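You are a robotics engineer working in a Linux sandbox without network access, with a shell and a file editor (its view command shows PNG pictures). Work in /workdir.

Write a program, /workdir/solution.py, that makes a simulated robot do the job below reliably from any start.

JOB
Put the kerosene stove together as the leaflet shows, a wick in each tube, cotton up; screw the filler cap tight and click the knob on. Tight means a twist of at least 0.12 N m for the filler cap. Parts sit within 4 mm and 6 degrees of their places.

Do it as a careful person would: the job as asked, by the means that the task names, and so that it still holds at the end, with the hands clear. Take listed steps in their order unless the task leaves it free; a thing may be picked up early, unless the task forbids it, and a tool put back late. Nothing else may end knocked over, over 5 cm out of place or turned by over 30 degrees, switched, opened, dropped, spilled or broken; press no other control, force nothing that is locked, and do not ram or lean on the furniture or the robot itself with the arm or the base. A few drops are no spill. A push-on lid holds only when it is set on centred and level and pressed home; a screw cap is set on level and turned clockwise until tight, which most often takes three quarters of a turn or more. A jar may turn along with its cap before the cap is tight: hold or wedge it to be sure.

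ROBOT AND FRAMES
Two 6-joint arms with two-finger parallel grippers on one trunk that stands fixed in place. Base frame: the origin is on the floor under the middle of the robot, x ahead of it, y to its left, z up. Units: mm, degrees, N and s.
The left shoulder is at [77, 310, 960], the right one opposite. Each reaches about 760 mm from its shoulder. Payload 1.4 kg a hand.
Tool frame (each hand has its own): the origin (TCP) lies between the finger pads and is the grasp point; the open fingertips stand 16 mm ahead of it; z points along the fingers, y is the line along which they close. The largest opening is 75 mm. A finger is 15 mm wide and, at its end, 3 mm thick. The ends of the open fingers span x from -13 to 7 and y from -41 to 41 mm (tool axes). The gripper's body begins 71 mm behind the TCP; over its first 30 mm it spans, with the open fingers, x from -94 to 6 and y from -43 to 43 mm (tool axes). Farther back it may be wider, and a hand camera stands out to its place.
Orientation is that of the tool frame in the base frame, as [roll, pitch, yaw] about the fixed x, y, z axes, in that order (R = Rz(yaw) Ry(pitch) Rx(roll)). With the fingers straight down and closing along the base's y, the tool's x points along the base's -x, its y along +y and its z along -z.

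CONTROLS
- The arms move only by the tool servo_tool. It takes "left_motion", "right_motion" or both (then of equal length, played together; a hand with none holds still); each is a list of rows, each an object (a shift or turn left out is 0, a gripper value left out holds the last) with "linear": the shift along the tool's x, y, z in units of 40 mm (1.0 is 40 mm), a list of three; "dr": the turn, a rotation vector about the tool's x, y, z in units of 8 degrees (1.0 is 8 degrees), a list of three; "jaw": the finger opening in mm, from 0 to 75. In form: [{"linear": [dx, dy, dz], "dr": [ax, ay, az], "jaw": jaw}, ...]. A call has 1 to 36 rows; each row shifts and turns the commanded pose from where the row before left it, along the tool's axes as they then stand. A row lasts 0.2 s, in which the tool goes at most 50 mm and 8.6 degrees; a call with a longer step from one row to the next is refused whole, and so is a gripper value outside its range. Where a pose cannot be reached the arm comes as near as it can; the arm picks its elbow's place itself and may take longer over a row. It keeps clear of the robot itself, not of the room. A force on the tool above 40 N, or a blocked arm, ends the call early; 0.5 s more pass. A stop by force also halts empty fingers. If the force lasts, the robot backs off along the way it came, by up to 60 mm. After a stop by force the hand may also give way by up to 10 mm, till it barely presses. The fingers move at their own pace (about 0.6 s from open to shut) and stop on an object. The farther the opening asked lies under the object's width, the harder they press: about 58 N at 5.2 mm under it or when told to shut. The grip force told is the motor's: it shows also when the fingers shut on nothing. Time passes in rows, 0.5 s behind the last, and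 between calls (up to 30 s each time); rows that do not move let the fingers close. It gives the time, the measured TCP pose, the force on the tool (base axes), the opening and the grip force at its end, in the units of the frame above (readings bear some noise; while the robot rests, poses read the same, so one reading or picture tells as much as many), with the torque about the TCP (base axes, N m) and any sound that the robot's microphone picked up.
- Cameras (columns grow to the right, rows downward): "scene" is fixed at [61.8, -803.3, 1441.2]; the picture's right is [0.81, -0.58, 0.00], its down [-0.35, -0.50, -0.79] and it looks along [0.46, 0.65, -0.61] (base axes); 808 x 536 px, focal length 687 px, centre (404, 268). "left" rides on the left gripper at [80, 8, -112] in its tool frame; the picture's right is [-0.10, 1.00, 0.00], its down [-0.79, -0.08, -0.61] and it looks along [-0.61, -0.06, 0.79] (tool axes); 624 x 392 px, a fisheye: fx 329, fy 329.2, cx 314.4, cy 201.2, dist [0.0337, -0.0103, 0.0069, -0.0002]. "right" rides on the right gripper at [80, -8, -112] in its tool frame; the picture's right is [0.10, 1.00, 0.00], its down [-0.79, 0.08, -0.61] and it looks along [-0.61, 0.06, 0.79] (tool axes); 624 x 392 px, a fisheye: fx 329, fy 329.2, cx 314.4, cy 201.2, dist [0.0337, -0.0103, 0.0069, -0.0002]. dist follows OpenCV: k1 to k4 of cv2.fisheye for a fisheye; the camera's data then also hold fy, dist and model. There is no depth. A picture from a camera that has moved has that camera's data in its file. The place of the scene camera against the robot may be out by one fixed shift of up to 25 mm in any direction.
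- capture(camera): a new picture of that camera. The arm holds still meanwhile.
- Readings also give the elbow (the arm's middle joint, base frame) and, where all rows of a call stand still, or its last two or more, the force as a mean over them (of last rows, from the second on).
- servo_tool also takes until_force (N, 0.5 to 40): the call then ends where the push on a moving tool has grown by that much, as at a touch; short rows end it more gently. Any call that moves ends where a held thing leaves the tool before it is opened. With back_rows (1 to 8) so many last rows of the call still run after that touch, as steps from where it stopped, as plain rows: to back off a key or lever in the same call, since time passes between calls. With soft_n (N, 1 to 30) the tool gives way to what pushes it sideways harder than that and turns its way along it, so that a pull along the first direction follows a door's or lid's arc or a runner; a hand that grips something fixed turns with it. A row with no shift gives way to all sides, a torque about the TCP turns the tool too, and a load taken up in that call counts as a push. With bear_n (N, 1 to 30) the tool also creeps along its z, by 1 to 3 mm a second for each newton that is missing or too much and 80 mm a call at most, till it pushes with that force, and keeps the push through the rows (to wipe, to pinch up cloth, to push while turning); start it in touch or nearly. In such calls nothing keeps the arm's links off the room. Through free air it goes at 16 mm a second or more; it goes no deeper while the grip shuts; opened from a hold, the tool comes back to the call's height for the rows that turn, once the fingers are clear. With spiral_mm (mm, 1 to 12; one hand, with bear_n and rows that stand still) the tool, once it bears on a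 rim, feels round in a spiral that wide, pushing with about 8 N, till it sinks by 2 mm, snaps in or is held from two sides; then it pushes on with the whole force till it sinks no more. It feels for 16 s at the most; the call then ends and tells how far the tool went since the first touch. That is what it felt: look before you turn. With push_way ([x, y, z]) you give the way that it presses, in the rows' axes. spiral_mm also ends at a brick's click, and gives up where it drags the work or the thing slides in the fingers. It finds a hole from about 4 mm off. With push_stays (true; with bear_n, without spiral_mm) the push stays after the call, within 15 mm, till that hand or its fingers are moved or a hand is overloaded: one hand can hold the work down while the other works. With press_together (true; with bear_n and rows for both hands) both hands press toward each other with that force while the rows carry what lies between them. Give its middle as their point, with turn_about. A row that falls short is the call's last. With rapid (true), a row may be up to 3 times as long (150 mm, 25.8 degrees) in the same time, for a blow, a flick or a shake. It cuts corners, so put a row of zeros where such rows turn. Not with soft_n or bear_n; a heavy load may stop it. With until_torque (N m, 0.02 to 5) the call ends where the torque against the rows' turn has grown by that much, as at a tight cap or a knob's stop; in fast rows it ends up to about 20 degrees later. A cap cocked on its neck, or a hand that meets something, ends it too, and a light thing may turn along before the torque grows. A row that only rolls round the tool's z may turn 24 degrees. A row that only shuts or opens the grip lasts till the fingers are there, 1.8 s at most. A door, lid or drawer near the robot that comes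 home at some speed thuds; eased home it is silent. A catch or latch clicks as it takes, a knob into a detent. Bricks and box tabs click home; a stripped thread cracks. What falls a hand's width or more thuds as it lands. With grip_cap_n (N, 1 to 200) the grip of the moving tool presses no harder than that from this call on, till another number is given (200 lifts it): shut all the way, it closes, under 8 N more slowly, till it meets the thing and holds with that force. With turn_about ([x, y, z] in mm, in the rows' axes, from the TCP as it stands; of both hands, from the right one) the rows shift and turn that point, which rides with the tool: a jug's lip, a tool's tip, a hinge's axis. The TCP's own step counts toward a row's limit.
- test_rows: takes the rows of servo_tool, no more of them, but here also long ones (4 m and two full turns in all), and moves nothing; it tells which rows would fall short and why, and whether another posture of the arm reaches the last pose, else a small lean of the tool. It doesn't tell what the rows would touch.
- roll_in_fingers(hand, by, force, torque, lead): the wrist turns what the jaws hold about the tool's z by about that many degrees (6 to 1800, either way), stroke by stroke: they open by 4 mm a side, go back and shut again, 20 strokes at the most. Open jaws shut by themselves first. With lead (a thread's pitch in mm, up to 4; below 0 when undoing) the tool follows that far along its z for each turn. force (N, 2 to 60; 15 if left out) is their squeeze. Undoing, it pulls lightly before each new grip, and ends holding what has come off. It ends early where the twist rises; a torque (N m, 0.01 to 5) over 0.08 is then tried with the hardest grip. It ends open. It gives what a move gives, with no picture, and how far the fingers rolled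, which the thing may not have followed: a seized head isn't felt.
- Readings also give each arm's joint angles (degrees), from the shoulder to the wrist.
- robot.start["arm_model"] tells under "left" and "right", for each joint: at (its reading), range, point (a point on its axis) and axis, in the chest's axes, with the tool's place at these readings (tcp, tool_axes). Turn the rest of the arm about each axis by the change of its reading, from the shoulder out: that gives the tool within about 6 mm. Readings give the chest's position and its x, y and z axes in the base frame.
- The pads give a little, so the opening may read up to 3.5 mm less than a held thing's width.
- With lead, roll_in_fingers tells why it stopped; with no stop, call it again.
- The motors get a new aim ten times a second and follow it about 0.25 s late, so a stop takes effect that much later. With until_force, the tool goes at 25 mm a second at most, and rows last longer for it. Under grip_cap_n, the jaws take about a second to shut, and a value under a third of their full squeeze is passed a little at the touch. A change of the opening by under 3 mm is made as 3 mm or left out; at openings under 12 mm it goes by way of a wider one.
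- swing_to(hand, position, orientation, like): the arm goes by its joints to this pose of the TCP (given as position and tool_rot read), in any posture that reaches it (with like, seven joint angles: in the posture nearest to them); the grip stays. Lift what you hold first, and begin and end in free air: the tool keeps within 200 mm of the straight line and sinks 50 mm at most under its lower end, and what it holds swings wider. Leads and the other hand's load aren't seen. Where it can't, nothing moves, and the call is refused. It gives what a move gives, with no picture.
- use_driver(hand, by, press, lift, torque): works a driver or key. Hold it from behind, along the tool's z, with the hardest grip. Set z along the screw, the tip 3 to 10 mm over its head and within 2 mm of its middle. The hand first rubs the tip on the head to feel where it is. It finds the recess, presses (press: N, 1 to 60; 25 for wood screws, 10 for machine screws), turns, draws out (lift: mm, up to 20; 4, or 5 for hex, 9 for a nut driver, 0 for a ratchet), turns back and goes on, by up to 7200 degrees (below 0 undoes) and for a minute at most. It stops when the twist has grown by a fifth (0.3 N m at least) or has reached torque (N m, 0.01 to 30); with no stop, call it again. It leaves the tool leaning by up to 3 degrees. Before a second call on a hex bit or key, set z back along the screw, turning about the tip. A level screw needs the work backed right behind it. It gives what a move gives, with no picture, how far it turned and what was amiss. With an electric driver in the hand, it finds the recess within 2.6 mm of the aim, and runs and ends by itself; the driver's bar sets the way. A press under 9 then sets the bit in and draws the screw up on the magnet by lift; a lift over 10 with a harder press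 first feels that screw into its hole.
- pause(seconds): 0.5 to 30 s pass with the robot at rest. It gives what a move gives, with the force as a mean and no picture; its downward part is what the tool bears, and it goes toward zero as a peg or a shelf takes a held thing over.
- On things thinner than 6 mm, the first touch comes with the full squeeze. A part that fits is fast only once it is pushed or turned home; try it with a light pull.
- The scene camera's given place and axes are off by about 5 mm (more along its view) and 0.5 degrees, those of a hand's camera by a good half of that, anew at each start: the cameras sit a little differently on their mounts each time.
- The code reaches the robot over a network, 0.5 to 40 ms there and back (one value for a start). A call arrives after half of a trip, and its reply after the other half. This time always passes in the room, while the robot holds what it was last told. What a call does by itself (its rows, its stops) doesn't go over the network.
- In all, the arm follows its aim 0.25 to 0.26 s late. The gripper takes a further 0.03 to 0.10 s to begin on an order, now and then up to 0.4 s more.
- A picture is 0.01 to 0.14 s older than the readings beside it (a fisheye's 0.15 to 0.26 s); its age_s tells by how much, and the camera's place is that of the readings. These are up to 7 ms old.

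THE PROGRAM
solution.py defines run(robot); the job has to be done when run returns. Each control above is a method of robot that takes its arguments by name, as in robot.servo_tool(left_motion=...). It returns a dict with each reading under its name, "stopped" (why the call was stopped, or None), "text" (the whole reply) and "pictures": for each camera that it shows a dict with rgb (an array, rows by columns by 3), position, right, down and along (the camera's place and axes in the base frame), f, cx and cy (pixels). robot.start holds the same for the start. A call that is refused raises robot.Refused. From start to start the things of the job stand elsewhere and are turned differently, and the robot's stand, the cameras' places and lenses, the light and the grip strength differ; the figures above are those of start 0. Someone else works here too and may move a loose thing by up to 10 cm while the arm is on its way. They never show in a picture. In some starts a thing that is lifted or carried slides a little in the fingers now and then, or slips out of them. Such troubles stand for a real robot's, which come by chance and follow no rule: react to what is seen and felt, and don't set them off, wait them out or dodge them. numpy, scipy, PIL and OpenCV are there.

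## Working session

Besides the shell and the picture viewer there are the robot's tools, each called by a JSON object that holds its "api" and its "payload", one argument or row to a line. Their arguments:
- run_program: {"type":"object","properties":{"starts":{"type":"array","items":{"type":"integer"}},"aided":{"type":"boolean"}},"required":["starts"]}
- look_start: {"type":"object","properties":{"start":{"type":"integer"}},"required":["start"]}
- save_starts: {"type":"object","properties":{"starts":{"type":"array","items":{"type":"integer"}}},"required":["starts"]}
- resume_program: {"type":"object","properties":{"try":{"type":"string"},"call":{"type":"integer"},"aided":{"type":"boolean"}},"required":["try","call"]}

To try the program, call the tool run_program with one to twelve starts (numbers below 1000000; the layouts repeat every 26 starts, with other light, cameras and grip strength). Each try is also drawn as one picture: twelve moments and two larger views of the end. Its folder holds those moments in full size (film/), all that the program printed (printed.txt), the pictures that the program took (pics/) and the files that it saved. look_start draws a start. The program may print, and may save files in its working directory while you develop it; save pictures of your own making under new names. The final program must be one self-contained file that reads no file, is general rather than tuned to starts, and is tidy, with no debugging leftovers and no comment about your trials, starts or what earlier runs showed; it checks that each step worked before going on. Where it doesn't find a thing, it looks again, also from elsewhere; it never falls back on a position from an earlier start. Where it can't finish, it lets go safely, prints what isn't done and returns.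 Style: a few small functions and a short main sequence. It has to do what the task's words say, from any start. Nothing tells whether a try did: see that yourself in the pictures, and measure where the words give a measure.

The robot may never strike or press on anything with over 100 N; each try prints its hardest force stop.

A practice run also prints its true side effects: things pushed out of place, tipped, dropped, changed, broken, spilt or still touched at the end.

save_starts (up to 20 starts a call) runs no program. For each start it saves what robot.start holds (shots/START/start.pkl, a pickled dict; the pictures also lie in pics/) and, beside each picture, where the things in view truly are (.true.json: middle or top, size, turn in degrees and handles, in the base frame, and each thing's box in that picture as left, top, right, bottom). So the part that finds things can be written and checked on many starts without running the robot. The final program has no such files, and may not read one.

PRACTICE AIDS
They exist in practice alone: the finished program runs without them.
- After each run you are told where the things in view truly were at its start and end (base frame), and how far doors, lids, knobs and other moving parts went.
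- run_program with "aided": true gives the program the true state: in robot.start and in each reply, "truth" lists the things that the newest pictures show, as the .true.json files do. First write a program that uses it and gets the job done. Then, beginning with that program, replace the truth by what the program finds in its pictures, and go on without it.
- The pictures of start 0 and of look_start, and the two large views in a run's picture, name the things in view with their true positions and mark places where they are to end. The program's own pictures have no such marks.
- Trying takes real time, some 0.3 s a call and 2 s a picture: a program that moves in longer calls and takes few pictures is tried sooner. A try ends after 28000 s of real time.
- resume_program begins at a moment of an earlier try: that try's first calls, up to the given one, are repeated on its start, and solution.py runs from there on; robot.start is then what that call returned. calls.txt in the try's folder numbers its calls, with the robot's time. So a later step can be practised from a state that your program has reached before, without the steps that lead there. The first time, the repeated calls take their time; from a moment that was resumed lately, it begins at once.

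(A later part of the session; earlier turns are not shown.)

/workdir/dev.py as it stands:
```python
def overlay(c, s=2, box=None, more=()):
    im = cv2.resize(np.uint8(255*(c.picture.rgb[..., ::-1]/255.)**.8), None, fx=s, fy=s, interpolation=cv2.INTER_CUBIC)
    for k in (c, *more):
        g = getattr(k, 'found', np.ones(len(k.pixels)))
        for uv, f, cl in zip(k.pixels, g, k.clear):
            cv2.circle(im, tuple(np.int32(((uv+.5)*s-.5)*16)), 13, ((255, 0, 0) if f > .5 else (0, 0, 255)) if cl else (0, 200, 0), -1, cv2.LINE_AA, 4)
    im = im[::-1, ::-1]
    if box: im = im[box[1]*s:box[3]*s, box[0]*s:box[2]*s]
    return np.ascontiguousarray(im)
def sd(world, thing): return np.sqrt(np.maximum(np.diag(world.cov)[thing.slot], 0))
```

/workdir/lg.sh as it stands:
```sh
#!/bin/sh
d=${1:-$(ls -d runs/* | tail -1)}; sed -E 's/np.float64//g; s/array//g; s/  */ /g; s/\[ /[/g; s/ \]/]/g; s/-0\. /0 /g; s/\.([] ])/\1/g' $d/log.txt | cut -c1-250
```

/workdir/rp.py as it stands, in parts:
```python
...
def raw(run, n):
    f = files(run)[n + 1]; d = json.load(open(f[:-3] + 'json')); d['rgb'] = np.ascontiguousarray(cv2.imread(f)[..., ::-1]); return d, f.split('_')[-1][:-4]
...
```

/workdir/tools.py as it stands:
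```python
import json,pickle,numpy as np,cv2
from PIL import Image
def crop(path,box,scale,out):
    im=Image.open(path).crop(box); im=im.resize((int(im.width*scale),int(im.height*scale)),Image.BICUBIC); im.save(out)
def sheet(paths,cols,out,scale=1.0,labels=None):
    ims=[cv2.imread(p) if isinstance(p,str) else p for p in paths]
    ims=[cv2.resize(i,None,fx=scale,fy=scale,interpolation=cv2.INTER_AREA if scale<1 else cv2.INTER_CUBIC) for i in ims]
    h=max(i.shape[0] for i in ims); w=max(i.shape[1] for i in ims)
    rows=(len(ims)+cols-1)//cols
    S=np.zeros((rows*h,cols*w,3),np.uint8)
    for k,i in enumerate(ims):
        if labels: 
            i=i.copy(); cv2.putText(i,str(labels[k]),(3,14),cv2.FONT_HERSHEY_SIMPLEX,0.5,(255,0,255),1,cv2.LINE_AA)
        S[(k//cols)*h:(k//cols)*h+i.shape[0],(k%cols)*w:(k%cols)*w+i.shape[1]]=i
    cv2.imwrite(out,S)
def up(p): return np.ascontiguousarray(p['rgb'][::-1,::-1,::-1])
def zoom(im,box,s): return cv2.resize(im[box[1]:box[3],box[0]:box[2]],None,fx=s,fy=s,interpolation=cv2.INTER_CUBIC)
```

{"api": "run_program", "payload": {
  "starts": [282,276,289,298,295,310,308,293],
  "aided": true
}}

```text
start 282: the program ran to its end; ended at 1759 s after 644 calls; force stops 0; side effects: none; picture: runs/041_start282/film.png
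truly, at the start (base frame, mm): stove wick middle [425.0, 255.0, 778.0], turned -90.0 degrees; stove wick middle [425.0, 217.0, 778.0], turned -90.0 degrees; stove wick middle [425.0, 179.0, 778.0], turned -90.0 degrees; stove wick middle [425.0, 141.0, 778.0], turned -90.0 degrees; stove wick middle [425.0, 103.0, 778.0], turned -90.0 degrees; stove wick middle [425.0, 65.0, 778.0], turned -90.0 degrees; stove wick middle [425.0, 27.0, 778.0], turned -90.0 degrees; stove wick middle [425.0, -11.0, 778.0], turned -90.0 degrees; inner burner sleeve middle [593.0, -573.0, 769.0], turned -173.0 degrees; outer burner sleeve middle [455.0, -365.0, 800.0], turned -90.0 degrees; heat shield middle [665.0, -315.0, 808.0], turned 139.0 degrees; flame spreader middle [470.0, -245.0, 766.0], turned -90.0 degrees; pan support middle [552.0, 250.0, 765.0], turned -178.0 degrees; filler cap middle [414.0, -135.0, 761.0], turned -179.0 degrees; lever knob middle [351.0, -347.0, 751.0], turned 33.0 degrees; cream work board middle [540.0, -80.0, 753.0], turned -90.0 degrees
truly, at the end (base frame, mm): stove wick middle [548.0, -96.0, 853.0], turned -100.0 degrees; stove wick middle [548.0, -65.0, 853.0], turned -119.0 degrees; stove wick middle [569.0, -117.0, 853.0], turned 171.0 degrees; stove wick middle [569.0, -43.0, 853.0], turned -99.0 degrees; stove wick middle [600.0, -116.0, 853.0], turned -145.0 degrees; stove wick middle [599.0, -43.0, 853.0], turned -120.0 degrees; stove wick middle [622.0, -95.0, 853.0], turned -129.0 degrees; stove wick middle [622.0, -64.0, 853.0], turned -129.0 degrees; inner burner sleeve middle [716.0, -565.0, 770.0], turned 4.0 degrees; outer burner sleeve middle [455.0, -365.0, 800.0], turned -90.0 degrees; heat shield middle [665.0, -315.0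, 808.0], turned 139.0 degrees; flame spreader middle [470.0, -245.0, 766.0], turned -90.0 degrees; pan support middle [552.0, 250.0, 765.0], turned -178.0 degrees; filler cap middle [495.0, -51.0, 845.0], turned 150.0 degrees; lever knob middle [476.0, -136.0, 832.0], turned -80.0 degrees
the right arm was stopped: out of reach; trying again
the right arm was stopped: stopped in row 6 (right hand): the held thing left the tool; the commanded pose is now the measured one; trying again
no grip for the inner sleeve; trying again
no grip for the inner sleeve; trying again
no grip for the inner sleeve; trying again
no grip for the inner sleeve; trying again
no grip for the inner sleeve; trying again
no grip for the inner sleeve; trying again
no grip for the inner sleeve; trying again
no grip for the inner sleeve; trying again
no grip for the inner sleeve; trying again
no grip for the inner sleeve; trying again
no grip for the inner sleeve; trying again
gave up on the inner sleeve. Not done: inner sleeve, flame spreader, outer sleeve, heat shield, pan support

start 276: the program ran to its end; ended at 1916 s after 730 calls; force stops 0; side effects: none; picture: runs/041_start276/film.png
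truly, at the start (base frame, mm): stove wick middle [325.0, 305.0, 778.0], turned -90.0 degrees; stove wick middle [325.0, 267.0, 778.0], turned -90.0 degrees; stove wick middle [325.0, 229.0, 778.0], turned -90.0 degrees; stove wick middle [325.0, 191.0, 778.0], turned -90.0 degrees; stove wick middle [325.0, 153.0, 778.0], turned -90.0 degrees; stove wick middle [325.0, 115.0, 778.0], turned -90.0 degrees; stove wick middle [325.0, 77.0, 778.0], turned -90.0 degrees; stove wick middle [325.0, 39.0, 778.0], turned -90.0 degrees; inner burner sleeve middle [485.0, -446.0, 796.0], turned -155.0 degrees; outer burner sleeve middle [323.0, -320.0, 800.0], turned 72.0 degrees; heat shield middle [621.0, -280.0, 807.0], turned -143.0 degrees; flame spreader middle [370.0, -195.0, 766.0], turned -90.0 degrees; pan support middle [492.0, 250.0, 765.0], turned -93.0 degrees; filler cap middle [257.0, 118.0, 755.0], turned -155.0 degrees; lever knob middle [320.0, -16.0, 763.0], turned 44.0 degrees; cream work board middle [440.0, -30.0, 753.0], turned -90.0 degrees
truly, at the end (base frame, mm): stove wick middle [469.0, -65.0, 853.0], turned -63.0 degrees; stove wick middle [522.0, -14.0, 853.0], turned -31.0 degrees; inner burner sleeve middle [484.0, -29.0, 871.0], turned -96.0 degrees; outer burner sleeve middle [484.0, -28.0, 875.0], turned 159.0 degrees; heat shield middle [484.0, -29.0, 883.0], turned -108.0 degrees; flame spreader middle [484.0, -30.0, 921.0], turned -80.0 degrees; pan support middle [484.0, -29.0, 960.0], turned -91.0 degrees; filler cap middle [396.0, 1.0, 845.0], turned 111.0 degrees; lever knob middle [375.0, -83.0, 832.0], turned 137.0 degrees

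start 289: the program ran to its end; ended at 1829 s after 694 calls; force stops 0; side effects: none; picture: runs/041_start289/film.png
truly, at the start (base frame, mm): stove wick middle [375.0, 305.0, 778.0], turned -90.0 degrees; stove wick middle [375.0, 267.0, 778.0], turned -90.0 degrees; stove wick middle [375.0, 229.0, 778.0], turned -90.0 degrees; stove wick middle [375.0, 191.0, 778.0], turned -90.0 degrees; stove wick middle [375.0, 153.0, 778.0], turned -90.0 degrees; stove wick middle [375.0, 115.0, 778.0], turned -90.0 degrees; stove wick middle [375.0, 77.0, 778.0], turned -90.0 degrees; stove wick middle [375.0, 39.0, 778.0], turned -90.0 degrees; inner burner sleeve middle [539.0, -438.0, 796.0], turned -88.0 degrees; outer burner sleeve middle [397.0, -347.0, 800.0], turned 85.0 degrees; heat shield middle [672.0, -257.0, 807.0], turned -150.0 degrees; flame spreader middle [440.0, -197.0, 766.0], turned -82.0 degrees; pan support middle [567.0, 278.0, 765.0], turned 12.0 degrees; filler cap middle [331.0, -34.0, 761.0], turned -14.0 degrees; lever knob middle [293.0, -221.0, 754.0], turned -180.0 degrees; stove tank middle [533.0, -30.0, 855.0], turned -90.0 degrees
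truly, at the end (base frame, mm): stove wick middle [572.0, -15.0, 853.0], turned -140.0 degrees; inner burner sleeve middle [535.0, -29.0, 871.0], turned -47.0 degrees; outer burner sleeve middle [534.0, -29.0, 875.0], turned -177.0 degrees; heat shield middle [534.0, -30.0, 883.0], turned -132.0 degrees; flame spreader middle [535.0, -29.0, 921.0], turned -81.0 degrees; pan support middle [536.0, -30.0, 960.0], turned 30.0 degrees; filler cap middle [445.0, -1.0, 845.0], turned -4.0 degrees; lever knob middle [426.0, -85.0, 832.0], turned 171.0 degrees

start 298: the program ran to its end; ended at 2165 s after 773 calls; force stops 0; side effects: none; picture: runs/041_start298/film.png
truly, at the start (base frame, mm): stove wick middle [275.0, 355.0, 778.0], turned -90.0 degrees; stove wick middle [275.0, 317.0, 778.0], turned -90.0 degrees; stove wick middle [275.0, 279.0, 778.0], turned -90.0 degrees; stove wick middle [275.0, 241.0, 778.0], turned -90.0 degrees; stove wick middle [275.0, 203.0, 778.0], turned -90.0 degrees; stove wick middle [275.0, 165.0, 778.0], turned -90.0 degrees; stove wick middle [275.0, 127.0, 778.0], turned -90.0 degrees; stove wick middle [275.0, 89.0, 778.0], turned -90.0 degrees; inner burner sleeve middle [322.0, -363.0, 796.0], turned -33.0 degrees; outer burner sleeve middle [250.0, -223.0, 800.0], turned -30.0 degrees; heat shield middle [435.0, -203.0, 808.0], turned 93.0 degrees; flame spreader middle [224.0, 32.0, 766.0], turned -88.0 degrees; pan support middle [422.0, 369.0, 765.0], turned -168.0 degrees; filler cap middle [205.0, 114.0, 755.0], turned 96.0 degrees; lever knob middle [237.0, -102.0, 763.0], turned -68.0 degrees; stove tank middle [433.0, 20.0, 855.0], turned -90.0 degrees
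truly, at the end (base frame, mm): stove wick middle [419.0, -18.0, 853.0], turned 31.0 degrees; stove wick middle [450.0, 56.0, 853.0], turned -62.0 degrees; inner burner sleeve middle [434.0, 19.0, 871.0], turned 17.0 degrees; outer burner sleeve middle [435.0, 19.0, 875.0], turned 1.0 degrees; heat shield middle [435.0, 20.0, 883.0], turned 153.0 degrees; flame spreader middle [434.0, 19.0, 921.0], turned 23.0 degrees; pan support middle [434.0, 20.0, 960.0], turned 150.0 degrees; filler cap middle [345.0, 48.0, 845.0], turned -34.0 degrees; lever knob middle [326.0, -36.0, 832.0], turned -67.0 degrees

start 295: the program ran to its end; ended at 4090 s after 1558 calls; force stops 0; side effects: none; picture: runs/041_start295/film.png
truly, at the start (base frame, mm): stove wick middle [375.0, 205.0, 778.0], turned -90.0 degrees; stove wick middle [375.0, 167.0, 778.0], turned -90.0 degrees; stove wick middle [375.0, 129.0, 778.0], turned -90.0 degrees; stove wick middle [375.0, 91.0, 778.0], turned -90.0 degrees; stove wick middle [375.0, 53.0, 778.0], turned -90.0 degrees; stove wick middle [375.0, 15.0, 778.0], turned -90.0 degrees; stove wick middle [375.0, -23.0, 778.0], turned -90.0 degrees; stove wick middle [375.0, -61.0, 778.0], turned -90.0 degrees; inner burner sleeve middle [557.0, -616.0, 770.0], turned -175.0 degrees; outer burner sleeve middle [397.0, -483.0, 800.0], turned 162.0 degrees; heat shield middle [573.0, -367.0, 808.0], turned 25.0 degrees; flame spreader middle [420.0, -295.0, 766.0], turned -90.0 degrees; pan support middle [553.0, 164.0, 765.0], turned -117.0 degrees; filler cap middle [325.0, -105.0, 761.0], turned 123.0 degrees; lever knob middle [302.0, 64.0, 751.0], turned -175.0 degrees; cream work board middle [490.0,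 -130.0, 753.0], turned -90.0 degrees
truly, at the end (base frame, mm): inner burner sleeve middle [534.0, -130.0, 871.0], turned -5.0 degrees; outer burner sleeve middle [536.0, -130.0, 875.0], turned -119.0 degrees; heat shield middle [536.0, -131.0, 883.0], turned 75.0 degrees; flame spreader middle [534.0, -131.0, 921.0], turned -70.0 degrees; pan support middle [535.0, -130.0, 960.0], turned -90.0 degrees; filler cap middle [446.0, -101.0, 845.0], turned 62.0 degrees; lever knob middle [427.0, -185.0, 832.0], turned 127.0 degrees
the knob does not go in; trying again
the knob does not go in; trying again
the knob does not go in; trying again
the knob does not go in; trying again
the knob does not go in; trying again
the knob does not go in; trying again
the knob does not go in; trying again
the knob does not go in; trying again
the knob sits badly in the hand; trying again
the knob is not where it was; trying again
the left arm was stopped: stopped in row 6 (left hand): the held thing left the tool; the commanded pose is now the measured one; trying again

start 310: the program ran to its end; ended at 2637 s after 954 calls; force stops 0; side effects: none; picture: runs/041_start310/film.png
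truly, at the start (base frame, mm): stove wick middle [325.0, 255.0, 778.0], turned -90.0 degrees; stove wick middle [325.0, 217.0, 778.0], turned -90.0 degrees; stove wick middle [325.0, 179.0, 778.0], turned -90.0 degrees; stove wick middle [325.0, 141.0, 778.0], turned -90.0 degrees; stove wick middle [325.0, 103.0, 778.0], turned -90.0 degrees; stove wick middle [325.0, 65.0, 778.0], turned -90.0 degrees; stove wick middle [325.0, 27.0, 778.0], turned -90.0 degrees; stove wick middle [325.0, -11.0, 778.0], turned -90.0 degrees; inner burner sleeve middle [514.0, -565.0, 769.0], turned 6.0 degrees; outer burner sleeve middle [388.0, -462.0, 800.0], turned 18.0 degrees; heat shield middle [584.0, -330.0, 808.0], turned -79.0 degrees; flame spreader middle [307.0, -149.0, 766.0], turned 171.0 degrees; pan support middle [450.0, 236.0, 765.0], turned 91.0 degrees; filler cap middle [258.0, 7.0, 755.0], turned 114.0 degrees; lever knob middle [246.0, -74.0, 754.0], turned 176.0 degrees; stove tank middle [483.0, -80.0, 855.0], turned -90.0 degrees
truly, at the end (base frame, mm): stove wick middle [496.0, -78.0, 853.0], turned -147.0 degrees; inner burner sleeve middle [462.0, -100.0, 871.0], turned 61.0 degrees; outer burner sleeve middle [463.0, -99.0, 875.0], turned 109.0 degrees; heat shield middle [462.0, -99.0, 883.0], turned -28.0 degrees; flame spreader middle [462.0, -100.0, 921.0], turned 140.0 degrees; pan support middle [462.0, -100.0, 960.0], turned 40.0 degrees; filler cap middle [369.0, -87.0, 845.0], turned -76.0 degrees; lever knob middle [365.0, -174.0, 832.0], turned -167.0 degrees
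the left arm was stopped: out of reach; trying again
the right arm was stopped: stopped in row 6 (right hand): the held thing left the tool; the commanded pose is now the measured one; trying again

start 308: the program ran to its end; ended at 2048 s after 787 calls; force stops 0; side effects: none; picture: runs/041_start308/film.png
truly, at the start (base frame, mm): stove wick middle [425.0, 255.0, 778.0], turned -90.0 degrees; stove wick middle [425.0, 217.0, 778.0], turned -90.0 degrees; stove wick middle [425.0, 179.0, 778.0], turned -90.0 degrees; stove wick middle [425.0, 141.0, 778.0], turned -90.0 degrees; stove wick middle [425.0, 103.0, 778.0], turned -90.0 degrees; stove wick middle [425.0, 65.0, 778.0], turned -90.0 degrees; stove wick middle [425.0, 27.0, 778.0], turned -90.0 degrees; stove wick middle [425.0, -11.0, 778.0], turned -90.0 degrees; inner burner sleeve middle [593.0, -573.0, 769.0], turned -173.0 degrees; outer burner sleeve middle [455.0, -365.0, 800.0], turned -90.0 degrees; heat shield middle [665.0, -315.0, 808.0], turned 139.0 degrees; flame spreader middle [470.0, -245.0, 766.0], turned -90.0 degrees; pan support middle [552.0, 250.0, 765.0], turned -178.0 degrees; filler cap middle [414.0, -135.0, 761.0], turned -179.0 degrees; lever knob middle [351.0, -347.0, 751.0], turned 33.0 degrees; cream work board middle [540.0, -80.0, 753.0], turned -90.0 degrees
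truly, at the end (base frame, mm): inner burner sleeve middle [586.0, -79.0, 871.0], turned -136.0 degrees; outer burner sleeve middle [585.0, -79.0, 875.0], turned -15.0 degrees; heat shield middle [585.0, -79.0, 883.0], turned 169.0 degrees; flame spreader middle [586.0, -80.0, 921.0], turned -60.0 degrees; pan support middle [585.0, -80.0, 960.0], turned 150.0 degrees; filler cap middle [495.0, -51.0, 845.0], turned 149.0 degrees; lever knob middle [476.0, -135.0, 832.0], turned -90.0 degrees

start 293: the program ran to its end; ended at 1955 s after 744 calls; force stops 0; side effects: none; picture: runs/041_start293/film.png
truly, at the start (base frame, mm): stove wick middle [375.0, 305.0, 778.0], turned -90.0 degrees; stove wick middle [375.0, 267.0, 778.0], turned -90.0 degrees; stove wick middle [375.0, 229.0, 778.0], turned -90.0 degrees; stove wick middle [375.0, 191.0, 778.0], turned -90.0 degrees; stove wick middle [375.0, 153.0, 778.0], turned -90.0 degrees; stove wick middle [375.0, 115.0, 778.0], turned -90.0 degrees; stove wick middle [375.0, 77.0, 778.0], turned -90.0 degrees; stove wick middle [375.0, 39.0, 778.0], turned -90.0 degrees; inner burner sleeve middle [333.0, -208.0, 796.0], turned -162.0 degrees; outer burner sleeve middle [547.0, -424.0, 800.0], turned 66.0 degrees; heat shield middle [565.0, -250.0, 808.0], turned -90.0 degrees; flame spreader middle [420.0, -195.0, 766.0], turned -90.0 degrees; pan support middle [522.0, 309.0, 765.0], turned -102.0 degrees; filler cap middle [304.0, 181.0, 749.0], turned -32.0 degrees; lever knob middle [390.0, -389.0, 763.0], turned -23.0 degrees; cream work board middle [490.0, -30.0, 753.0], turned -90.0 degrees
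truly, at the end (base frame, mm): inner burner sleeve middle [534.0, -30.0, 871.0], turned 168.0 degrees; outer burner sleeve middle [533.0, -30.0, 875.0], turned 124.0 degrees; heat shield middle [535.0, -29.0, 883.0], turned -50.0 degrees; flame spreader middle [535.0, -30.0, 921.0], turned -91.0 degrees; pan support middle [533.0, -29.0, 960.0], turned -90.0 degrees; filler cap middle [445.0, -1.0, 845.0], turned -172.0 degrees; lever knob middle [426.0, -85.0, 832.0], turned 164.0 degrees
the left arm was stopped: out of reach; trying again
the left arm was stopped: out of reach; trying again
the pan support is not where it was; trying again
```

```bash
cd /workdir; ./lg.sh runs/041_start282 | awk '/^> plan.*inner/{f=1} f' | head -40 | cut -c1-230; ./lg.sh runs/041_start282 | grep -B8 'out of reach' | head -30 | cut -c1-250
```

```text
> plan c527 inner sleeve
< plan 144.0s right pick(yaw -83 lean 20) place(yaw 71 lean 20) pad [-2.8 0 49] w 58.0+16 final False [-51.4 -215.2 29.7]
> pick c527 inner sleeve right
 p166 c531 right stove 0.00 0.00 0.00 [0 0 0 0 0 0] [1 -1.1 0 0 0 0.3]
 p166 c531 r inner sleeve 0.30 0.32* 0.21 d [0.9 2.2 1.9 -1 0.4 0] at [11.2 -495.2 17.5] true[-3.2 2.2 -0.5] t90/90
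 p167 c533 r inner sleeve 0.38* 0.34 0.38 d [-0.2 -0.6 0.2 1.2 -0.4 -0] at [9.4 -495.2 17.5] true[-1.4 2.2 -0.5] t90/90
 p168 c538 r inner sleeve 0.39 0.39* 0.40 d [-0.2 -0.4 -0.2 0.4 -0.2 0] at [8.7 -494.9 17.4] true[-0.7 1.9 -0.4] t90/90
 NOTE call 540 stopped in row 6 (right hand): the held thing left the tool; the commanded pose is now the measured one ['stopped in row 6 (right hand): the held thing left the tool; the commanded pose is now the measured one'] [-3
PRINT the right arm was stopped: stopped in row 6 (right hand): the held thing left the tool; the commanded pose is now the measured one; trying again
> retreat c540
> survey c545
 p169 identify inner sleeve 0.82 [129.6 -486 17.7] true[1.4 1 0.3] t90/90
 p170 identify inner sleeve 0.92 [133.3 -486.6 17.7] true[-2.3 1.6 0.3] t90/90
< survey 22.6s inner+
> plan c549 inner sleeve
< plan 1.8s none
PRINT no grip for the inner sleeve; trying again
> retreat c549
> survey c554
 p171 identify inner sleeve 0.95 [132.6 -486.8 17.8] true[-1.6 1.8 0.2] t90/90
 p172 identify inner sleeve 0.92 [133.5 -486.9 17.7] true[-2.5 1.9 0.3] t90/90
< survey 21.8s inner+
> plan c558 inner sleeve
< plan 1.8s none
PRINT no grip for the inner sleeve; trying again
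> retreat c558
> survey c563
 p173 identify inner sleeve 0.95 [132.7 -486.9 17.8] true[-1.7 1.9 0.2] t90/90
 p174 identify inner sleeve 0.93 [133.5 -486.4 17.7] true[-2.5 1.4 0.3] t90/90
< survey 26.7s inner+
> plan c567 inner sleeve
< plan 2.4s none
PRINT no grip for the inner sleeve; trying again
> retreat c567
> survey c572
 p175 identify inner sleeve 0.90 [132.9 -486.6 17.7] true[-1.9 1.6 0.3] t90/90
 p176 identify inner sleeve 0.91 [133.7 -486.8 17.7] true[-2.7 1.8 0.3] t90/90
< survey 25.1s inner+
> plan c576 inner sleeve
< plan 2.0s none
 [0.07] [0.08] [0.06] p35 c102 r filler cap 0.83 0.83* d [0 0 -0.6 0 0 0] at [-89.5 27.7 97] true[-0.5 -0.1 -1] t0/0
 [0.17] p36 c108 r filler cap 0.79 0.79* d [0 0 -0.4 0 -0.1 -0] at [-89.5 27.7 96.6] true[-0.6 -0.1 -0.6] t0/0
 [0.0] [0.02] [0.03] [-0.01] [0.09] [0.03] [0.05] [0.04] [0.04] [0.03] [0.03] [0.1] [0.04] [0.05] [0.04] [0.09] [0.0] [0.03] [0.01] [0.04] p37 c133 r filler cap 0.72 0.71* d [0 0 -0.1 0 -0.2 -0] at [-89.5 27.5 96.6] true[0.4 0 -0.6] t0/1
 [0.04] [0.04] [0.03] p38 c141 r filler cap 0.84 0.84* d [-0.1 0 -0.5 0 0.2 0] at [-89.5 27.5 96.1] true[-0.5 0.1 -1.1] t0/0
 [0.03] [0.02] [0.04] p39 c148 r filler cap 0.81 0.81* d [0 0.1 -0.6 -0.1 0.2 0] at [-89.4 27.6 95.5] true[-0.5 0.1 -0.5] t0/0
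 [0.1] [0.07] [0.06] p40 c155 r filler cap 0.83 0.82* d [-0.2 0.1 -0.7 0 0.1 0] at [-89.4 27.3 94.8] true[-0.4 0.2 -0.8] t0/1
 [0.01] [0.08] [0.04] p41 c163 r filler cap 0.81 0.81* d [0 0 -0.6 0.1 0.1 0] at [-89.4 27.4 94.2] true[-0.4 0.1 -1.2] t0/1
 [0.1] [0.23] p42 c170 r filler cap 0.72 0.73* d [0.2 0.2 -0.5 -0.1 -0.1 -0] at [-90 28 93.6] true[-0.2 0 -0.6] t0/1
 [0.3] [0.46] NOTE call 177 None ["right hand out of reach, approached as far as the arm can: row 1 (row 1: the arm can't take that pose from this posture; short by 0.0 mm and 3.0 degrees)"]
PRINT the right arm was stopped: out of reach; trying again
```

```bash
cd /workdir && ./lg.sh runs/041_start295 | awk '/^> plan.*knob/{f=1} f' | head -48 | cut -c1-200
```

```text
> plan c152 knob
< plan 34.7s right pick(yaw 3 lean -0) place(yaw -68 lean 20) pad [0 -3 14] w 28.0+16 final False [-181.7 -233.9 11.3]
> pick c152 knob right
 p42 c154 r knob 0.59 0.58* 0.59 d [-0.1 0 -1.6 0 -0.5 0] at [-232.8 192.8 -0.8] true[-0.2 1.2 -0.2] t89/90
 p43 c158 r knob 0.63 0.63* 0.63 d [-0.4 0 0.3 0 0.6 -0] at [-232.5 192.5 -0.8] true[-0.5 1.5 -0.2] t89/90
 p44 c160 r knob 0.59 0.59* 0.58 d [0.2 0 0.1 0 -0.2 0] at [-232.6 192.4 -0.8] true[-0.4 1.6 -0.2] t89/90
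 p45 c163 r knob 0.46 0.46* 0.49 d [0.4 0.2 0.1 0.1 -0.1 -0.1] at [-233 192.4 36.8] true[-1 0.6 0.2] t89/90
< pick 66.6s width 28.3 force 55.8
> set_down c163 knob right
 p46 c166 r knob 0.49 0.49* 0.49 d [0 0 0.1 0 0 -0] at [-194.2 -236.5 53.2] true[0.2 2.5 0.8] t90/90
 p47 c172 right stove 0.47 0.46 0.47 [0.2 0 0.2 0 0 -0.1] [-0.4 -0.4 0 0 0 -0.4]
 p47 c172 r knob 0.51 0.51* 0.54 d [0 0 0.1 0.1 -0.1 -0] at [-195.5 -239.9 30.1] true[0.5 1.9 -0.1] t90/90
 p48 c175 r knob 0.50 0.50* 0.51 d [0 0 0.1 0.1 -0.1 -0] at [-194.8 -240.2 30.3] true[-0.2 2.2 0.7] t90/90
 p49 c177 r knob 0.52 0.52* 0.53 d [0 0 0 0 -0.1 -0] at [-194.3 -240.1 30.1] true[0.3 2.1 0.9] t89/90
> plan c181 knob
< plan 4.1s right pick(yaw 22 lean 30) place(yaw -100 lean -60) pad [2.6 0 18.5] w 21.5+16 final True [-109.7 -55.2 68]
> pick c181 knob right
 p50 c183 r knob 0.73 0.73* 0.73 d [-0.2 2.4 2.3 2.7 0 0] at [-197.5 -238.4 11.1] true[2.5 2.4 -0.1] t89/90
 p51 c186 right stove 0.61 0.37 0.61 [0 -0.9 0 0 0 0.2] [0.4 -0.4 0 0 0 -0.3]
 p51 c186 r knob 0.75 0.75* 0.75 d [0 0.4 -0.2 -0.1 0 -0] at [-197.5 -238.2 11.1] true[2.5 2.2 -0.1] t89/90
 p52 c188 r knob 0.73 0.73* 0.73 d [0.1 0.4 -0.2 0.1 0 0] at [-197.4 -238 11.1] true[2.4 2 -0.1] t89/90
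 p53 c191 r knob 0.65 0.65* 0.64 d [0.3 0.1 0 0.1 0 -0] at [-197.9 -236.7 50.6] true[2.9 2.7 -0.6] t89/90
< pick 49.8s width 20.8 force 55.9
> insert c191 knob right
 p55 c196 lr knob 0.70 0.54 0.70* 0.54* 0.72 0.54 d [-0.4 0 -0.5 0 -0.5 -0] at [-107.5 -54.6 111.2] true[-0.1 -1 -4.2] t179/1
 p57 c202 lr knob 0.64 0.49 0.64* 0.50* 0.70 0.50 d [0.1 0 0 0 -0.6 0] at [-110.1 -55.7 98.4] true[-0.6 -1 -4.4] t179/1
 p59 c205 lr knob 0.66 0.53 0.66* 0.53* 0.70 0.53 d [0 0 0.1 0 0 0] at [-107.8 -54.7 98] true[-0.7 -1 -4] t176/4
 p61 c210 lr knob 0.64 0.57 0.62* 0.56* 0.64 0.57 d [0.4 0.1 -0.4 0.3 -1.9 -0] at [-109 -56.2 97.9] true[-0.6 -1.2 -3.9] t180/2
 p63 c213 lr knob 0.62 0.51 0.62* 0.50* 0.61 0.54 d [-0.4 0 0.1 -0.1 0.7 0] at [-109.4 -55.5 98.8] true[-0.1 -1.1 -3.8] t178/0
 p65 c216 lr knob 0.65 0.50 0.65* 0.51* 0.64 0.50 d [-0.1 0 0.1 -0.1 0.4 -0] at [-107.7 -55.7 97.8] true[-0.8 -0.9 -3.8] t175/4
 p67 c220 lr knob 0.66 0.54 0.64* 0.54* 0.67 0.55 d [-0.1 0.1 0.6 0.2 1.1 -0] at [-109.9 -55.5 99.5] true[-0.5 -1.1 -4.5] t179/1
 p69 c223 lr knob 0.66 0.51 0.66* 0.51* 0.68 0.51 d [0.1 0 -0.1 0 -0.1 -0] at [-109.8 -55.7 98.7] true[-0.4 -1 -4.7] t180/0
 p71 c226 lr knob 0.69 0.51 0.69* 0.51* 0.66 0.50 d [0 0 0 0 -0.2 0] at [-107.7 -54.9 98.3] true[-0.5 -0.6 -4.3] t175/4
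 p73 c230 lr knob 0.63 0.52 0.66* 0.51* 0.66 0.51 d [-0.6 0.2 0.4 0.4 1.5 -0] at [-109.1 -55.9 99.1] true[0.1 -0.8 -5.1] t179/1
 p75 c233 lr knob 0.66 0.50 0.66* 0.50* 0.66 0.56 d [0.5 0.1 -0.2 0.1 -0.9 -0] at [-99.5 -55.4 96.9] true[0.4 -1.2 -4.9] t177/3
 p77 c238 lr knob 0.70 0.51 0.70* 0.52* 0.68 0.53 d [0.4 0 0.2 -0.2 -1.3 -0] at [-110 -55.4 98.5] true[-0.2 -0.1 -4.5] t179/1
 p79 c242 lr knob 0.66 0.51 0.66* 0.51* 0.64 0.54 d [-0.4 0 0.1 -0.1 1 -0] at [-109.2 -55.9 98.6] true[0.1 -0.8 -4.6] t178/1
 p81 c245 lr knob 0.64 0.50 0.64* 0.50* 0.68 0.48 d [0 -0.1 -0.1 -0.1 0 0] at [-106.8 -56.1 98.5] true[-0.2 -0.5 -4.5] t175/4
PRINT the knob does not go in; trying again
> retreat c246
> set_down c250 knob right
 p82 c253 r knob 0.71 0.70* 0.71 d [0 0.2 0.5 0.5 2.3 -0] at [-199.1 -238.7 51.5] true[3.1 3.7 -0.5] t91/87
 p83 c259 r knob 0.67 0.67* 0.68 d [0.1 0 0.5 0.1 0.4 0] at [-198.4 -237.7 29.5] true[2.4 3.7 -0.5] t89/90
 p84 c264 r knob 0.67 0.67* 0.68 d [0.1 0 0.4 0 0.3 0] at [-198.4 -237.8 30.7] true[3.4 3.8 -0.7] t88/90
 p85 c266 r knob 0.68 0.68* 0.68 d [0.1 0 0.4 0 0.3 0] at [-197.5 -237.9 31.5] true[3.5 3.9 -0.5] t88/90
> plan c272 knob
< plan 7.5s right pick(yaw 25 lean 30) place(yaw -100 lean -60) pad [2.6 0 18.5] w 21.5+16 final True [-108.5 -56 68]
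> pick c272 knob right
```

```bash
cd /workdir && ./lg.sh runs/041_start310 | grep -n ' stove \|PRINT\|tighten\|NOTE' | cut -c1-200 | head -50
```

```text
15: p8 c16 right stove 0.46 0.45 0.47 [0.2 0.7 0 -0.5 0.5 0.6] [0 -0.4 0 0 0 -0]
36: NOTE call 45 None ["left hand out of reach, approached as far as the arm can: row 25 (row 25: the arm would meet the robot's body; short by 13.0 mm and 1.0 degrees)", 'the left wrist leant on some
37: NOTE call 46 None ['the left wrist leant on something, up to 10 N']
38:PRINT the left arm was stopped: out of reach; trying again
40: NOTE call 47 None ['the left wrist leant on something, up to 10 N']
41: NOTE call 48 None ['the left wrist leant on something, up to 10 N']
42: NOTE call 49 None ['the left wrist leant on something, up to 10 N']
58: NOTE call 98 stopped in row 6 (right hand): the held thing left the tool; the commanded pose is now the measured one ['stopped in row 6 (right hand): the held thing left the tool; the commanded po
59:PRINT the right arm was stopped: stopped in row 6 (right hand): the held thing left the tool; the commanded pose is now the measured one; trying again
83: p55 c164 right stove 0.35 0.35 0.43 [1.5 0.1 0.7 -0.1 0.2 0] [-10.8 -7.5 0 0 0 3.8]
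87: p56 c167 left stove 0.48 0.50 0.69 [0.4 -3.6 1 0.2 -0.2 0.3] [-15.8 -19.9 0 0 0 5.9]
88: p57 c168 right stove 0.30 0.55 0.56 [0.7 -0.9 -1.1 0.1 0.2 0.1] [-16.6 -18.5 0 0 0 6]
90: p58 c174 left stove 0.57 0.57 0.72 [-0.4 -0.3 -0.3 0.1 0.1 -0.1] [-20.7 -21.6 0 0 0 8.4]
91: p59 c175 right stove 0.69 0.69 0.70 [0.5 0.6 1.6 0 0 -0.1] [-21.3 -17.4 0 0 0 8.7]
93: p60 c180 left stove 0.63 0.63 0.68 [-0.2 -0.2 0.1 0 0.1 -0] [-20.6 -24.8 0 0 0 9.8]
94: p61 c181 right stove 0.66 0.67 0.69 [0.5 0.3 1 0.1 0 -0] [-22.8 -19.4 0 0 0 10.1]
96: p62 c183 left stove 0.69 0.69 0.69 [-0.1 -0.1 -0.3 0 0.1 -0] [-22.3 -23.8 0 0 0 9.9]
97: p63 c184 right stove 0.70 0.70 0.70 [-0.6 1.1 -1.5 0 -0.1 -0.2] [-23.9 -20.7 0 0 0 10.2]
101: p64 c188 left stove 0.67 0.67 0.67 [-0.3 -0.1 -0.2 0 0.1 -0] [-22 -24 0 0 0 9.8]
102: p65 c189 right stove 0.70 0.70 0.70 [-0.2 -0.4 0.5 0 -0.1 0] [-23.4 -20.4 0 0 0 10.2]
105:> tighten c190 filler cap
119:< tighten 409.0s [-89.4 28.6 84.8] [-23.6 -21.6 0 0 0 9.9]
124: p80 c292 right stove 0.44 0.45 0.47 [1.2 -0.1 -1.2 0.1 0.1 -0.1] [-23.8 -21.1 0 0 0 9.9]
160: F4.0z114 F8.3z114 NOTE call 366 None ['heard: snap']
188: p123 c414 left stove 0.74 0.74 0.73 [-0.6 0.9 -0.5 -0.1 -0.1 0.1] [-23.7 -22 0 0 0 9.8]
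189: p124 c415 right stove 0.72 0.72 0.73 [0.1 -0.6 0.9 0 0.1 -0] [-22.1 -19.9 0 0 0 10.2]
209: p141 c457 left stove 0.74 0.74 0.74 [-0.9 0.7 -1.2 -0.1 -0.1 -0.1] [-24.2 -21.4 0 0 0 9.9]
280: p201 c601 left stove 0.73 0.72 0.74 [0 0.1 0 0.1 0.1 0.1] [-21 -22.9 0 0 0 9.9]
281: p202 c602 right stove 0.70 0.70 0.70 [-0.3 -1 -0.2 0 0 0.1] [-23 -21 0 0 0 10.1]
283: p203 c604 left stove 0.73 0.73 0.75 [0 0 0.1 0 0 0] [-21 -23.1 0 0 0 9.9]
284: p204 c605 right stove 0.69 0.70 0.70 [0 -0.3 0.1 0 0 -0] [-22.9 -21.2 0 0 0 10.1]
286: p205 c607 left stove 0.73 0.73 0.74 [0 0 0.1 0 0 0] [-20.9 -23.1 0 0 0 9.9]
287: p206 c608 right stove 0.70 0.70 0.70 [-0.2 0.5 -0.3 -0.1 0 -0.1] [-22.8 -21.3 0 0 0 10.1]
289: p207 c610 left stove 0.73 0.73 0.74 [0 0 0.1 0 0 0] [-20.8 -23.1 0 0 0 9.8]
290: p208 c611 right stove 0.70 0.70 0.69 [0 -0.4 0.1 0 0 0] [-22.8 -21.3 0 0 0 10.2]
292: p209 c613 left stove 0.73 0.73 0.75 [0 0 0.1 0 0 0] [-20.8 -23.1 0 0 0 9.9]
293: p210 c614 right stove 0.68 0.68 0.68 [-0.3 -0.3 -0.1 0.1 0 0] [-22.7 -21 0 0 0 10.2]
297: p211 c618 left stove 0.73 0.73 0.74 [0 0 0.1 0 0 0] [-20.7 -23.2 0 0 0 9.8]
298: p212 c619 right stove 0.70 0.70 0.70 [-0.2 0.3 0.5 -0.1 0 -0] [-22.9 -21.1 0 0 0 10.1]
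323: p231 c677 right stove 0.00 0.00 0.00 [0 0 0 0 0 -0] [-22.5 -21.8 0 0 0 9.7]
327: p234 c685 right stove 0.00 0.00 0.00 [0 0 0 0 0 0] [-22.5 -21.8 0 0 0 9.7]
```

```bash
cd /workdir && ./lg.sh runs/041_start310 | sed -n '28,104p' | cut -c1-190; grep 'NOTE call 45 ' runs/041_start310/log.txt
```

```text
< plan 7.1s right pick(yaw 2 lean -3) place(yaw 140 lean -35) pad [1.7 0 14.5] w 29.0+16 final True [-89.3 28.3 90]
> pick c32 filler cap right
 p16 c34 r filler cap 0.59 0.59* 0.57 d [1.6 -0.4 0.4 -2.5 -1 -1.8] at [-226.9 86.7 4.5] true[-0.1 0.3 -1.5] t33/33
 p17 c37 r filler cap 0.58 0.58* 0.61 d [0.2 0 -0.3 -0.1 -1.3 -0.1] at [-226.7 86.8 4.3] true[-0.3 0.2 -1.3] t33/34
 p18 c40 r filler cap 0.54 0.54* 0.56 d [-0.1 0.1 -0.2 0 -0.1 0] at [-226.6 86.9 4.2] true[-0.4 0.1 -1.2] t33/34
 p19 c43 r filler cap 0.73 0.73* 0.73 d [-0.2 0 0.3 0.1 0.4 -0] at [-227.4 86.7 43] true[0.4 0.3 -1] t32/34
< pick 38.6s width 28.3 force 55.6
> insert c43 filler cap right
 NOTE call 45 None ["left hand out of reach, approached as far as the arm can: row 25 (row 25: the arm would meet the robot's body; short by 13.0 mm and 1.0 degrees)", 'the left wrist leant 
 NOTE call 46 None ['the left wrist leant on something, up to 10 N']
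PRINT the left arm was stopped: out of reach; trying again
> retreat c46
 NOTE call 47 None ['the left wrist leant on something, up to 10 N']
 NOTE call 48 None ['the left wrist leant on something, up to 10 N']
 NOTE call 49 None ['the left wrist leant on something, up to 10 N']
> set_down c50 filler cap right
 p20 c52 r filler cap 0.74 0.74* 0.75 d [0 0 0.2 0.1 0.2 0] at [-228.2 87.6 44.2] true[0.2 0.4 -1.2] t33/34
 p21 c55 r filler cap 0.75 0.75* 0.76 d [0 0 0.2 0.1 0.2 0] at [-226.3 87.1 23.9] true[0.3 -0.1 -0.9] t33/34
> plan c61 filler cap
< plan 10.2s right pick(yaw -9 lean -6) place(yaw 140 lean -40) pad [0 0 14] w 29.0+16 final True [-89.1 29.7 90]
> pick c61 filler cap right
 p22 c63 r filler cap 0.67 0.67* 0.66 d [-0.8 0.5 -0.7 2.1 4.4 2] at [-226.3 87.1 3.6] true[0.3 -0.1 -0.6] t33/30
 p23 c67 r filler cap 0.63 0.63* 0.65 d [-0.3 -0.1 -0.5 0.1 0.9 0.2] at [-226.2 87.1 3] true[0.2 -0.1 -0] t33/30
 p24 c73 r filler cap 0.20 0.21 0.69* d [-1.3 5.1 -1.2 1 1.7 1] at [-225.9 92.1 1.9] true[-0.1 -0.1 1.1] t35/28
 p25 c81 r filler cap 0.75* 0.71 0.79 d [-1.6 -0.4 1 -0.3 -2 0.1] at [-234.4 94.7 35.4] true[0.4 0.3 -1.4] t34/29
< pick 133.1s width 27.6 force 55.5
> insert c81 filler cap right
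 p27 c85 lr filler cap 0.62 0.75 0.59* 0.76* 0.67 0.78 d [0.4 0 0.2 0 -0.9 -0] at [-95.4 23.9 114] true[-0.2 -0.9 -3] t7/1
 p29 c92 lr filler cap 0.58 0.74 0.55* 0.74* 0.60 0.77 d [-0.2 0 0.3 0 0.1 0] at [-90.1 28.4 109.8] true[0.6 -0.6 -3.8] t7/0
 p31 c97 lr filler cap 0.59 0.69 0.58* 0.69* 0.61 0.78 d [0.1 0 0.1 0 -0.8 0] at [-88.5 28.3 110.7] true[0.1 -0.3 -3.7] t8/1
 NOTE call 98 stopped in row 6 (right hand): the held thing left the tool; the commanded pose is now the measured one ['stopped in row 6 (right hand): the held thing left the tool; the comma
PRINT the right arm was stopped: stopped in row 6 (right hand): the held thing left the tool; the commanded pose is now the measured one; trying again
> retreat c99
> survey c106
 p32 identify filler cap 0.99 [-88.1 27.2 99] true[1.2 0.3 -0] t0/0
< survey 25.6s filler-
> survey c111
< survey 9.6s filler-
> survey c113
 p35 identify filler cap 0.98 [-88 26.5 99] true[1.5 -0.2 -0] t0/0
 p36 identify filler cap 0.97 [-87.7 26.5 99] true[1.3 -0.1 -0] t0/0
< survey 75.0s filler-
> survey c127
 p44 identify filler cap 0.97 [-87.5 27.2 99] true[1.1 -1 0] t0/0
< survey 81.1s filler-
> survey c141
 p48 identify filler cap 0.98 [-87.5 26.5 99] true[1.1 -0.4 -0] t0/0
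 p51 identify filler cap 0.84 [-87.6 28 99] true[1.1 -1.8 0] t0/0
< survey 73.0s filler+
> plan c153 filler cap
< plan 10.6s right pick(yaw 40 lean 30) place(yaw 40 lean 30) pad [-1.5 0 14.6] w 29.0+16 final True [-88 27.3 90]
> pick c153 filler cap right
 p52 c155 r filler cap 0.46 0.46* 0.48 d [-0.7 -0.4 -0.1 0 0 0] at [-87.8 27.3 98.9] true[1.5 -1 0.1] t0/0
 p53 c157 r filler cap 0.47 0.47* 0.48 d [0 -0.1 0.1 0 0 0] at [-87.9 27.3 99] true[1.6 -1.1 0] t0/0
 p54 c160 r filler cap 0.47 0.47* 0.49 d [-0.2 0 0.2 0 0 0] at [-88 27.1 99.1] true[1.8 -1 -0.1] t0/0
 p55 c164 right stove 0.35 0.35 0.43 [1.5 0.1 0.7 -0.1 0.2 0] [-10.8 -7.5 0 0 0 3.8]
 p55 c164 r filler cap 0.45 0.45* 0.37 d [0.8 -0.1 0.1 0 -1.8 -0] at [-102.4 15.2 111] true[-12.1 -12.7 0] t4/3
< pick 56.9s width 28.7 force 55.6
> insert c164 filler cap right
 p56 c167 left stove 0.48 0.50 0.69 [0.4 -3.6 1 0.2 -0.2 0.3] [-15.8 -19.9 0 0 0 5.9]
 p57 c168 right stove 0.30 0.55 0.56 [0.7 -0.9 -1.1 0.1 0.2 0.1] [-16.6 -18.5 0 0 0 6]
 p57 c168 lr filler cap 0.58 0.41 0.58* 0.41* 0.65 0.43 d [-0.2 0 -0.2 0 -0.6 0] at [-110.2 5 105.9] true[-19.4 -26.1 -0.9] t2/3
 p58 c174 left stove 0.57 0.57 0.72 [-0.4 -0.3 -0.3 0.1 0.1 -0.1] [-20.7 -21.6 0 0 0 8.4]
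 p59 c175 right stove 0.69 0.69 0.70 [0.5 0.6 1.6 0 0 -0.1] [-21.3 -17.4 0 0 0 8.7]
 p59 c175 lr filler cap 0.49 0.41 0.49* 0.40* 0.61 0.48 d [-0.3 0 0.1 0 -0.5 0] at [-114.7 -2.9 99.6] true[-23.9 -30.5 0.4] t0/1
 p60 c180 left stove 0.63 0.63 0.68 [-0.2 -0.2 0.1 0 0.1 -0] [-20.6 -24.8 0 0 0 9.8]
 p61 c181 right stove 0.66 0.67 0.69 [0.5 0.3 1 0.1 0 -0] [-22.8 -19.4 0 0 0 10.1]
 p61 c181 lr filler cap 0.50 0.56 0.50* 0.56* 0.67 0.60 d [0.5 0 0.3 0.1 -1.7 0] at [-116.4 -7.1 100.3] true[-26 -35.5 0.7] t1/0
 p62 c183 left stove 0.69 0.69 0.69 [-0.1 -0.1 -0.3 0 0.1 -0] [-22.3 -23.8 0 0 0 9.9]
 p63 c184 right stove 0.70 0.70 0.70 [-0.6 1.1 -1.5 0 -0.1 -0.2] [-23.9 -20.7 0 0 0 10.2]
 p63 c184 lr filler cap 0.66 0.63 0.66* 0.63* 0.70 0.64 d [-0.1 0 0.3 0 -1.1 -0] at [-117.4 -8.7 99.7] true[-26 -35.4 -0.7] t0/1
< insert 206.0s eyes 2 (yaw 50 lean 25) at [-0.4 -0.6 0.7 0.1 -0.8 40.2] sag [8 8 8 1.5 -1.5 0.4]
> seated c187 filler cap
 p64 c188 left stove 0.67 0.67 0.67 [-0.3 -0.1 -0.2 0 0.1 -0] [-22 -24 0 0 0 9.8]
 p65 c189 right stove 0.70 0.70 0.70 [-0.2 -0.4 0.5 0 -0.1 0] [-23.4 -20.4 0 0 0 10.2]
 p65 c189 lr filler cap 0.66 0.63 0.66* 0.63* 0.66 0.66 d [-0.5 -0.3 1.4 0.8 -0.8 0] at [-117.2 -8.3 100.4] true[-25.9 -35.6 -1.4] t0/1
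< seated 6.6s True [-0.5 -0.3 1.4 0.8 -0.8 0]
   NOTE call 45 None ["left hand out of reach, approached as far as the arm can: row 25 (row 25: the arm would meet the robot's body; short by 13.0 mm and 1.0 degrees)", 'the left wrist leant on something, up to 12 N']
```

```bash
cd /workdir && grep -c 'leant' runs/0[2-4]*/log.txt | grep -v ':0'; grep -h 'out of reach, appr' runs/03[2-9]*/log.txt runs/04*/log.txt | sed -E 's/.*\["//' | cut -c1-210; for d in runs/041*; do echo $d; ./lg.sh $d | grep -B3 'NOTE.*out of reach' | cut -c1-140; done; ls runs | grep 037; cat runs/037*/solution.py | tail -22
```

```text
runs/041_start310/log.txt:5
right hand out of reach, approached as far as the arm can: row 1 (row 1: the arm can't take that pose from this posture; short by 0.0 mm and 3.0 degrees)"]
   NOTE call 546 None ['left hand out of reach, approached as far as the arm can: row 1 (row 1: joint 6 at its end (1 is at the shoulder); short by 8.0 mm and 1.0 degrees)']
right hand out of reach, approached as far as the arm can: row 1 (row 1: the arm can't take that pose from this posture; short by 0.0 mm and 4.0 degrees)"]
left hand out of reach, approached as far as the arm can: row 1 (row 1: the arm can't take that pose from this posture; short by 0.0 mm and 3.0 degrees)"]
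left hand out of reach, approached as far as the arm can: row 1 (row 1: the arm can't take that pose from this posture; short by 0.0 mm and 5.0 degrees)"]
   NOTE call 742 None ['left hand out of reach, approached as far as the arm can: row 1 (row 1: joint 4 at its end (1 is at the shoulder); short by 14.0 mm and 0.0 degrees)']
left hand out of reach, approached as far as the arm can: row 1 (row 1: the arm can't take that pose from this posture; short by 0.0 mm and 5.0 degrees)", "left joints allow a turn about the tool's z of: [130.0
right hand out of reach, approached as far as the arm can: row 1 (row 1: the arm can't take that pose from this posture; short by 0.0 mm and 3.0 degrees)"]
   NOTE call 68 None ['right hand out of reach, approached as far as the arm can: row 1 (row 1: the arm would meet the other arm; short by 5.0 mm and 1.0 degrees)']
right hand out of reach, approached as far as the arm can: row 1 (row 1: the arm can't take that pose from this posture; short by 0.0 mm and 3.0 degrees)"]
left hand out of reach, approached as far as the arm can: row 34 (row 34: the arm would meet the robot's body; short by 25.0 mm and 3.0 degrees)"]
left hand out of reach, approached as far as the arm can: row 1 (row 1: the arm would meet the robot's body; short by 15.0 mm and 1.0 degrees)"]
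left hand out of reach, approached as far as the arm can: row 25 (row 25: the arm would meet the robot's body; short by 13.0 mm and 1.0 degrees)", 'the left wrist leant on something, up to 12 N']
runs/041_start276
runs/041_start282
 [0.1] [0.07] [0.06] p40 c155 r filler cap 0.83 0.82* d [-0.2 0.1 -0.7 0 0.1 0] at [-89.4 27.3 94.8] true[-0.4 0.2 -0.8] t0/1
 [0.01] [0.08] [0.04] p41 c163 r filler cap 0.81 0.81* d [0 0 -0.6 0.1 0.1 0] at [-89.4 27.4 94.2] true[-0.4 0.1 -1.2] t0/1
 [0.1] [0.23] p42 c170 r filler cap 0.72 0.73* d [0.2 0.2 -0.5 -0.1 -0.1 -0] at [-90 28 93.6] true[-0.2 0 -0.6] t0/1
 [0.3] [0.46] NOTE call 177 None ["right hand out of reach, approached as far as the arm can: row 1 (row 1: the arm can't take that pose fro
runs/041_start289
runs/041_start293
 p47 c175 r knob 0.58 0.58* 0.71 d [-0.1 0.1 0 0 0.6 -0] at [-140.3 -357.6 51] true[-2.7 2.6 0] t87/90
< pick 55.4s width 21.9 force 51.9
> insert c175 knob right
 NOTE call 178 None ["left hand out of reach, approached as far as the arm can: row 34 (row 34: the arm would meet the robot's body; short b
PRINT the left arm was stopped: out of reach; trying again
> retreat c179
 NOTE call 182 None ["left hand out of reach, approached as far as the arm can: row 1 (row 1: the arm would meet the robot's body; short by 
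runs/041_start295
runs/041_start298
runs/041_start308
runs/041_start310
 p19 c43 r filler cap 0.73 0.73* 0.73 d [-0.2 0 0.3 0.1 0.4 -0] at [-227.4 86.7 43] true[0.4 0.3 -1] t32/34
< pick 38.6s width 28.3 force 55.6
> insert c43 filler cap right
 NOTE call 45 None ["left hand out of reach, approached as far as the arm can: row 25 (row 25: the arm would meet the robot's body; short by
037_start119
import numpy as np
out = open('log.txt', 'w')
def show(tag, r):
    notes = [l for l in r['text'].split('\n') if not l.startswith(('left_', 'right_', 'chest', 'clock'))]
    print(tag, *[f'{k} {r[k]}' for k in ('left_position', 'left_tool_rot', 'left_joint angles', 'left_elbow', 'left_gripper_width') if k in r], notes, file=out, flush=True)
def run(robot):
    r = robot.pause(seconds=.5); show('pause', r)
    print({k: r[k] for k in r if k.startswith('right') and ('pos' in k or 'elbow' in k or 'joint' in k or 'rot' in k)}, file=out)
    for jaw in (0, 13.5, 40):
        show(f'test jaw {jaw}', robot.test_rows(left_motion=[{'jaw': jaw}] * 2))
    show('hold', robot.servo_tool(left_motion=[{'jaw': 0}] * 3))
    show('open', robot.servo_tool(left_motion=[{'jaw': 13.5}] * 6, grip_cap_n=200))
    show('again', robot.servo_tool(left_motion=[{'jaw': 13.5}] * 3))
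    show('up', robot.servo_tool(left_motion=[{'linear': [0, 0, -.25]}] * 4 + [{}] * 3))
    show('up', robot.servo_tool(left_motion=[{'linear': [0, 0, -.25]}] * 4 + [{}] * 3))
```

```bash
cd /workdir && cat pv.py; python3 - <<'E'
import cv2, numpy as np
from rp import raw
ims=[raw('041_start310',n)[0]['rgb'][::-1,::-1,::-1] for n in (32,33,34,37,38,45)]
cv2.imwrite('v/a.png',np.vstack([np.hstack(ims[:3]),np.hstack(ims[3:])]))
E
```

```text
"""pv.py run n1 n2 ...: sheet of raw hand pictures (upright)"""
import sys, glob, cv2
from tools import sheet
fs = sorted(glob.glob(f'runs/{sys.argv[1]}/pics/*_*t.png'), key=lambda f: int(f.split('/')[-1].split('_')[0]))
sheet([cv2.imread(fs[int(n) + 1])[::-1, ::-1].copy() for n in sys.argv[2:]], 3 if len(sys.argv) > 6 else 2, 'v/a.png', .8, labels=sys.argv[2:])
```

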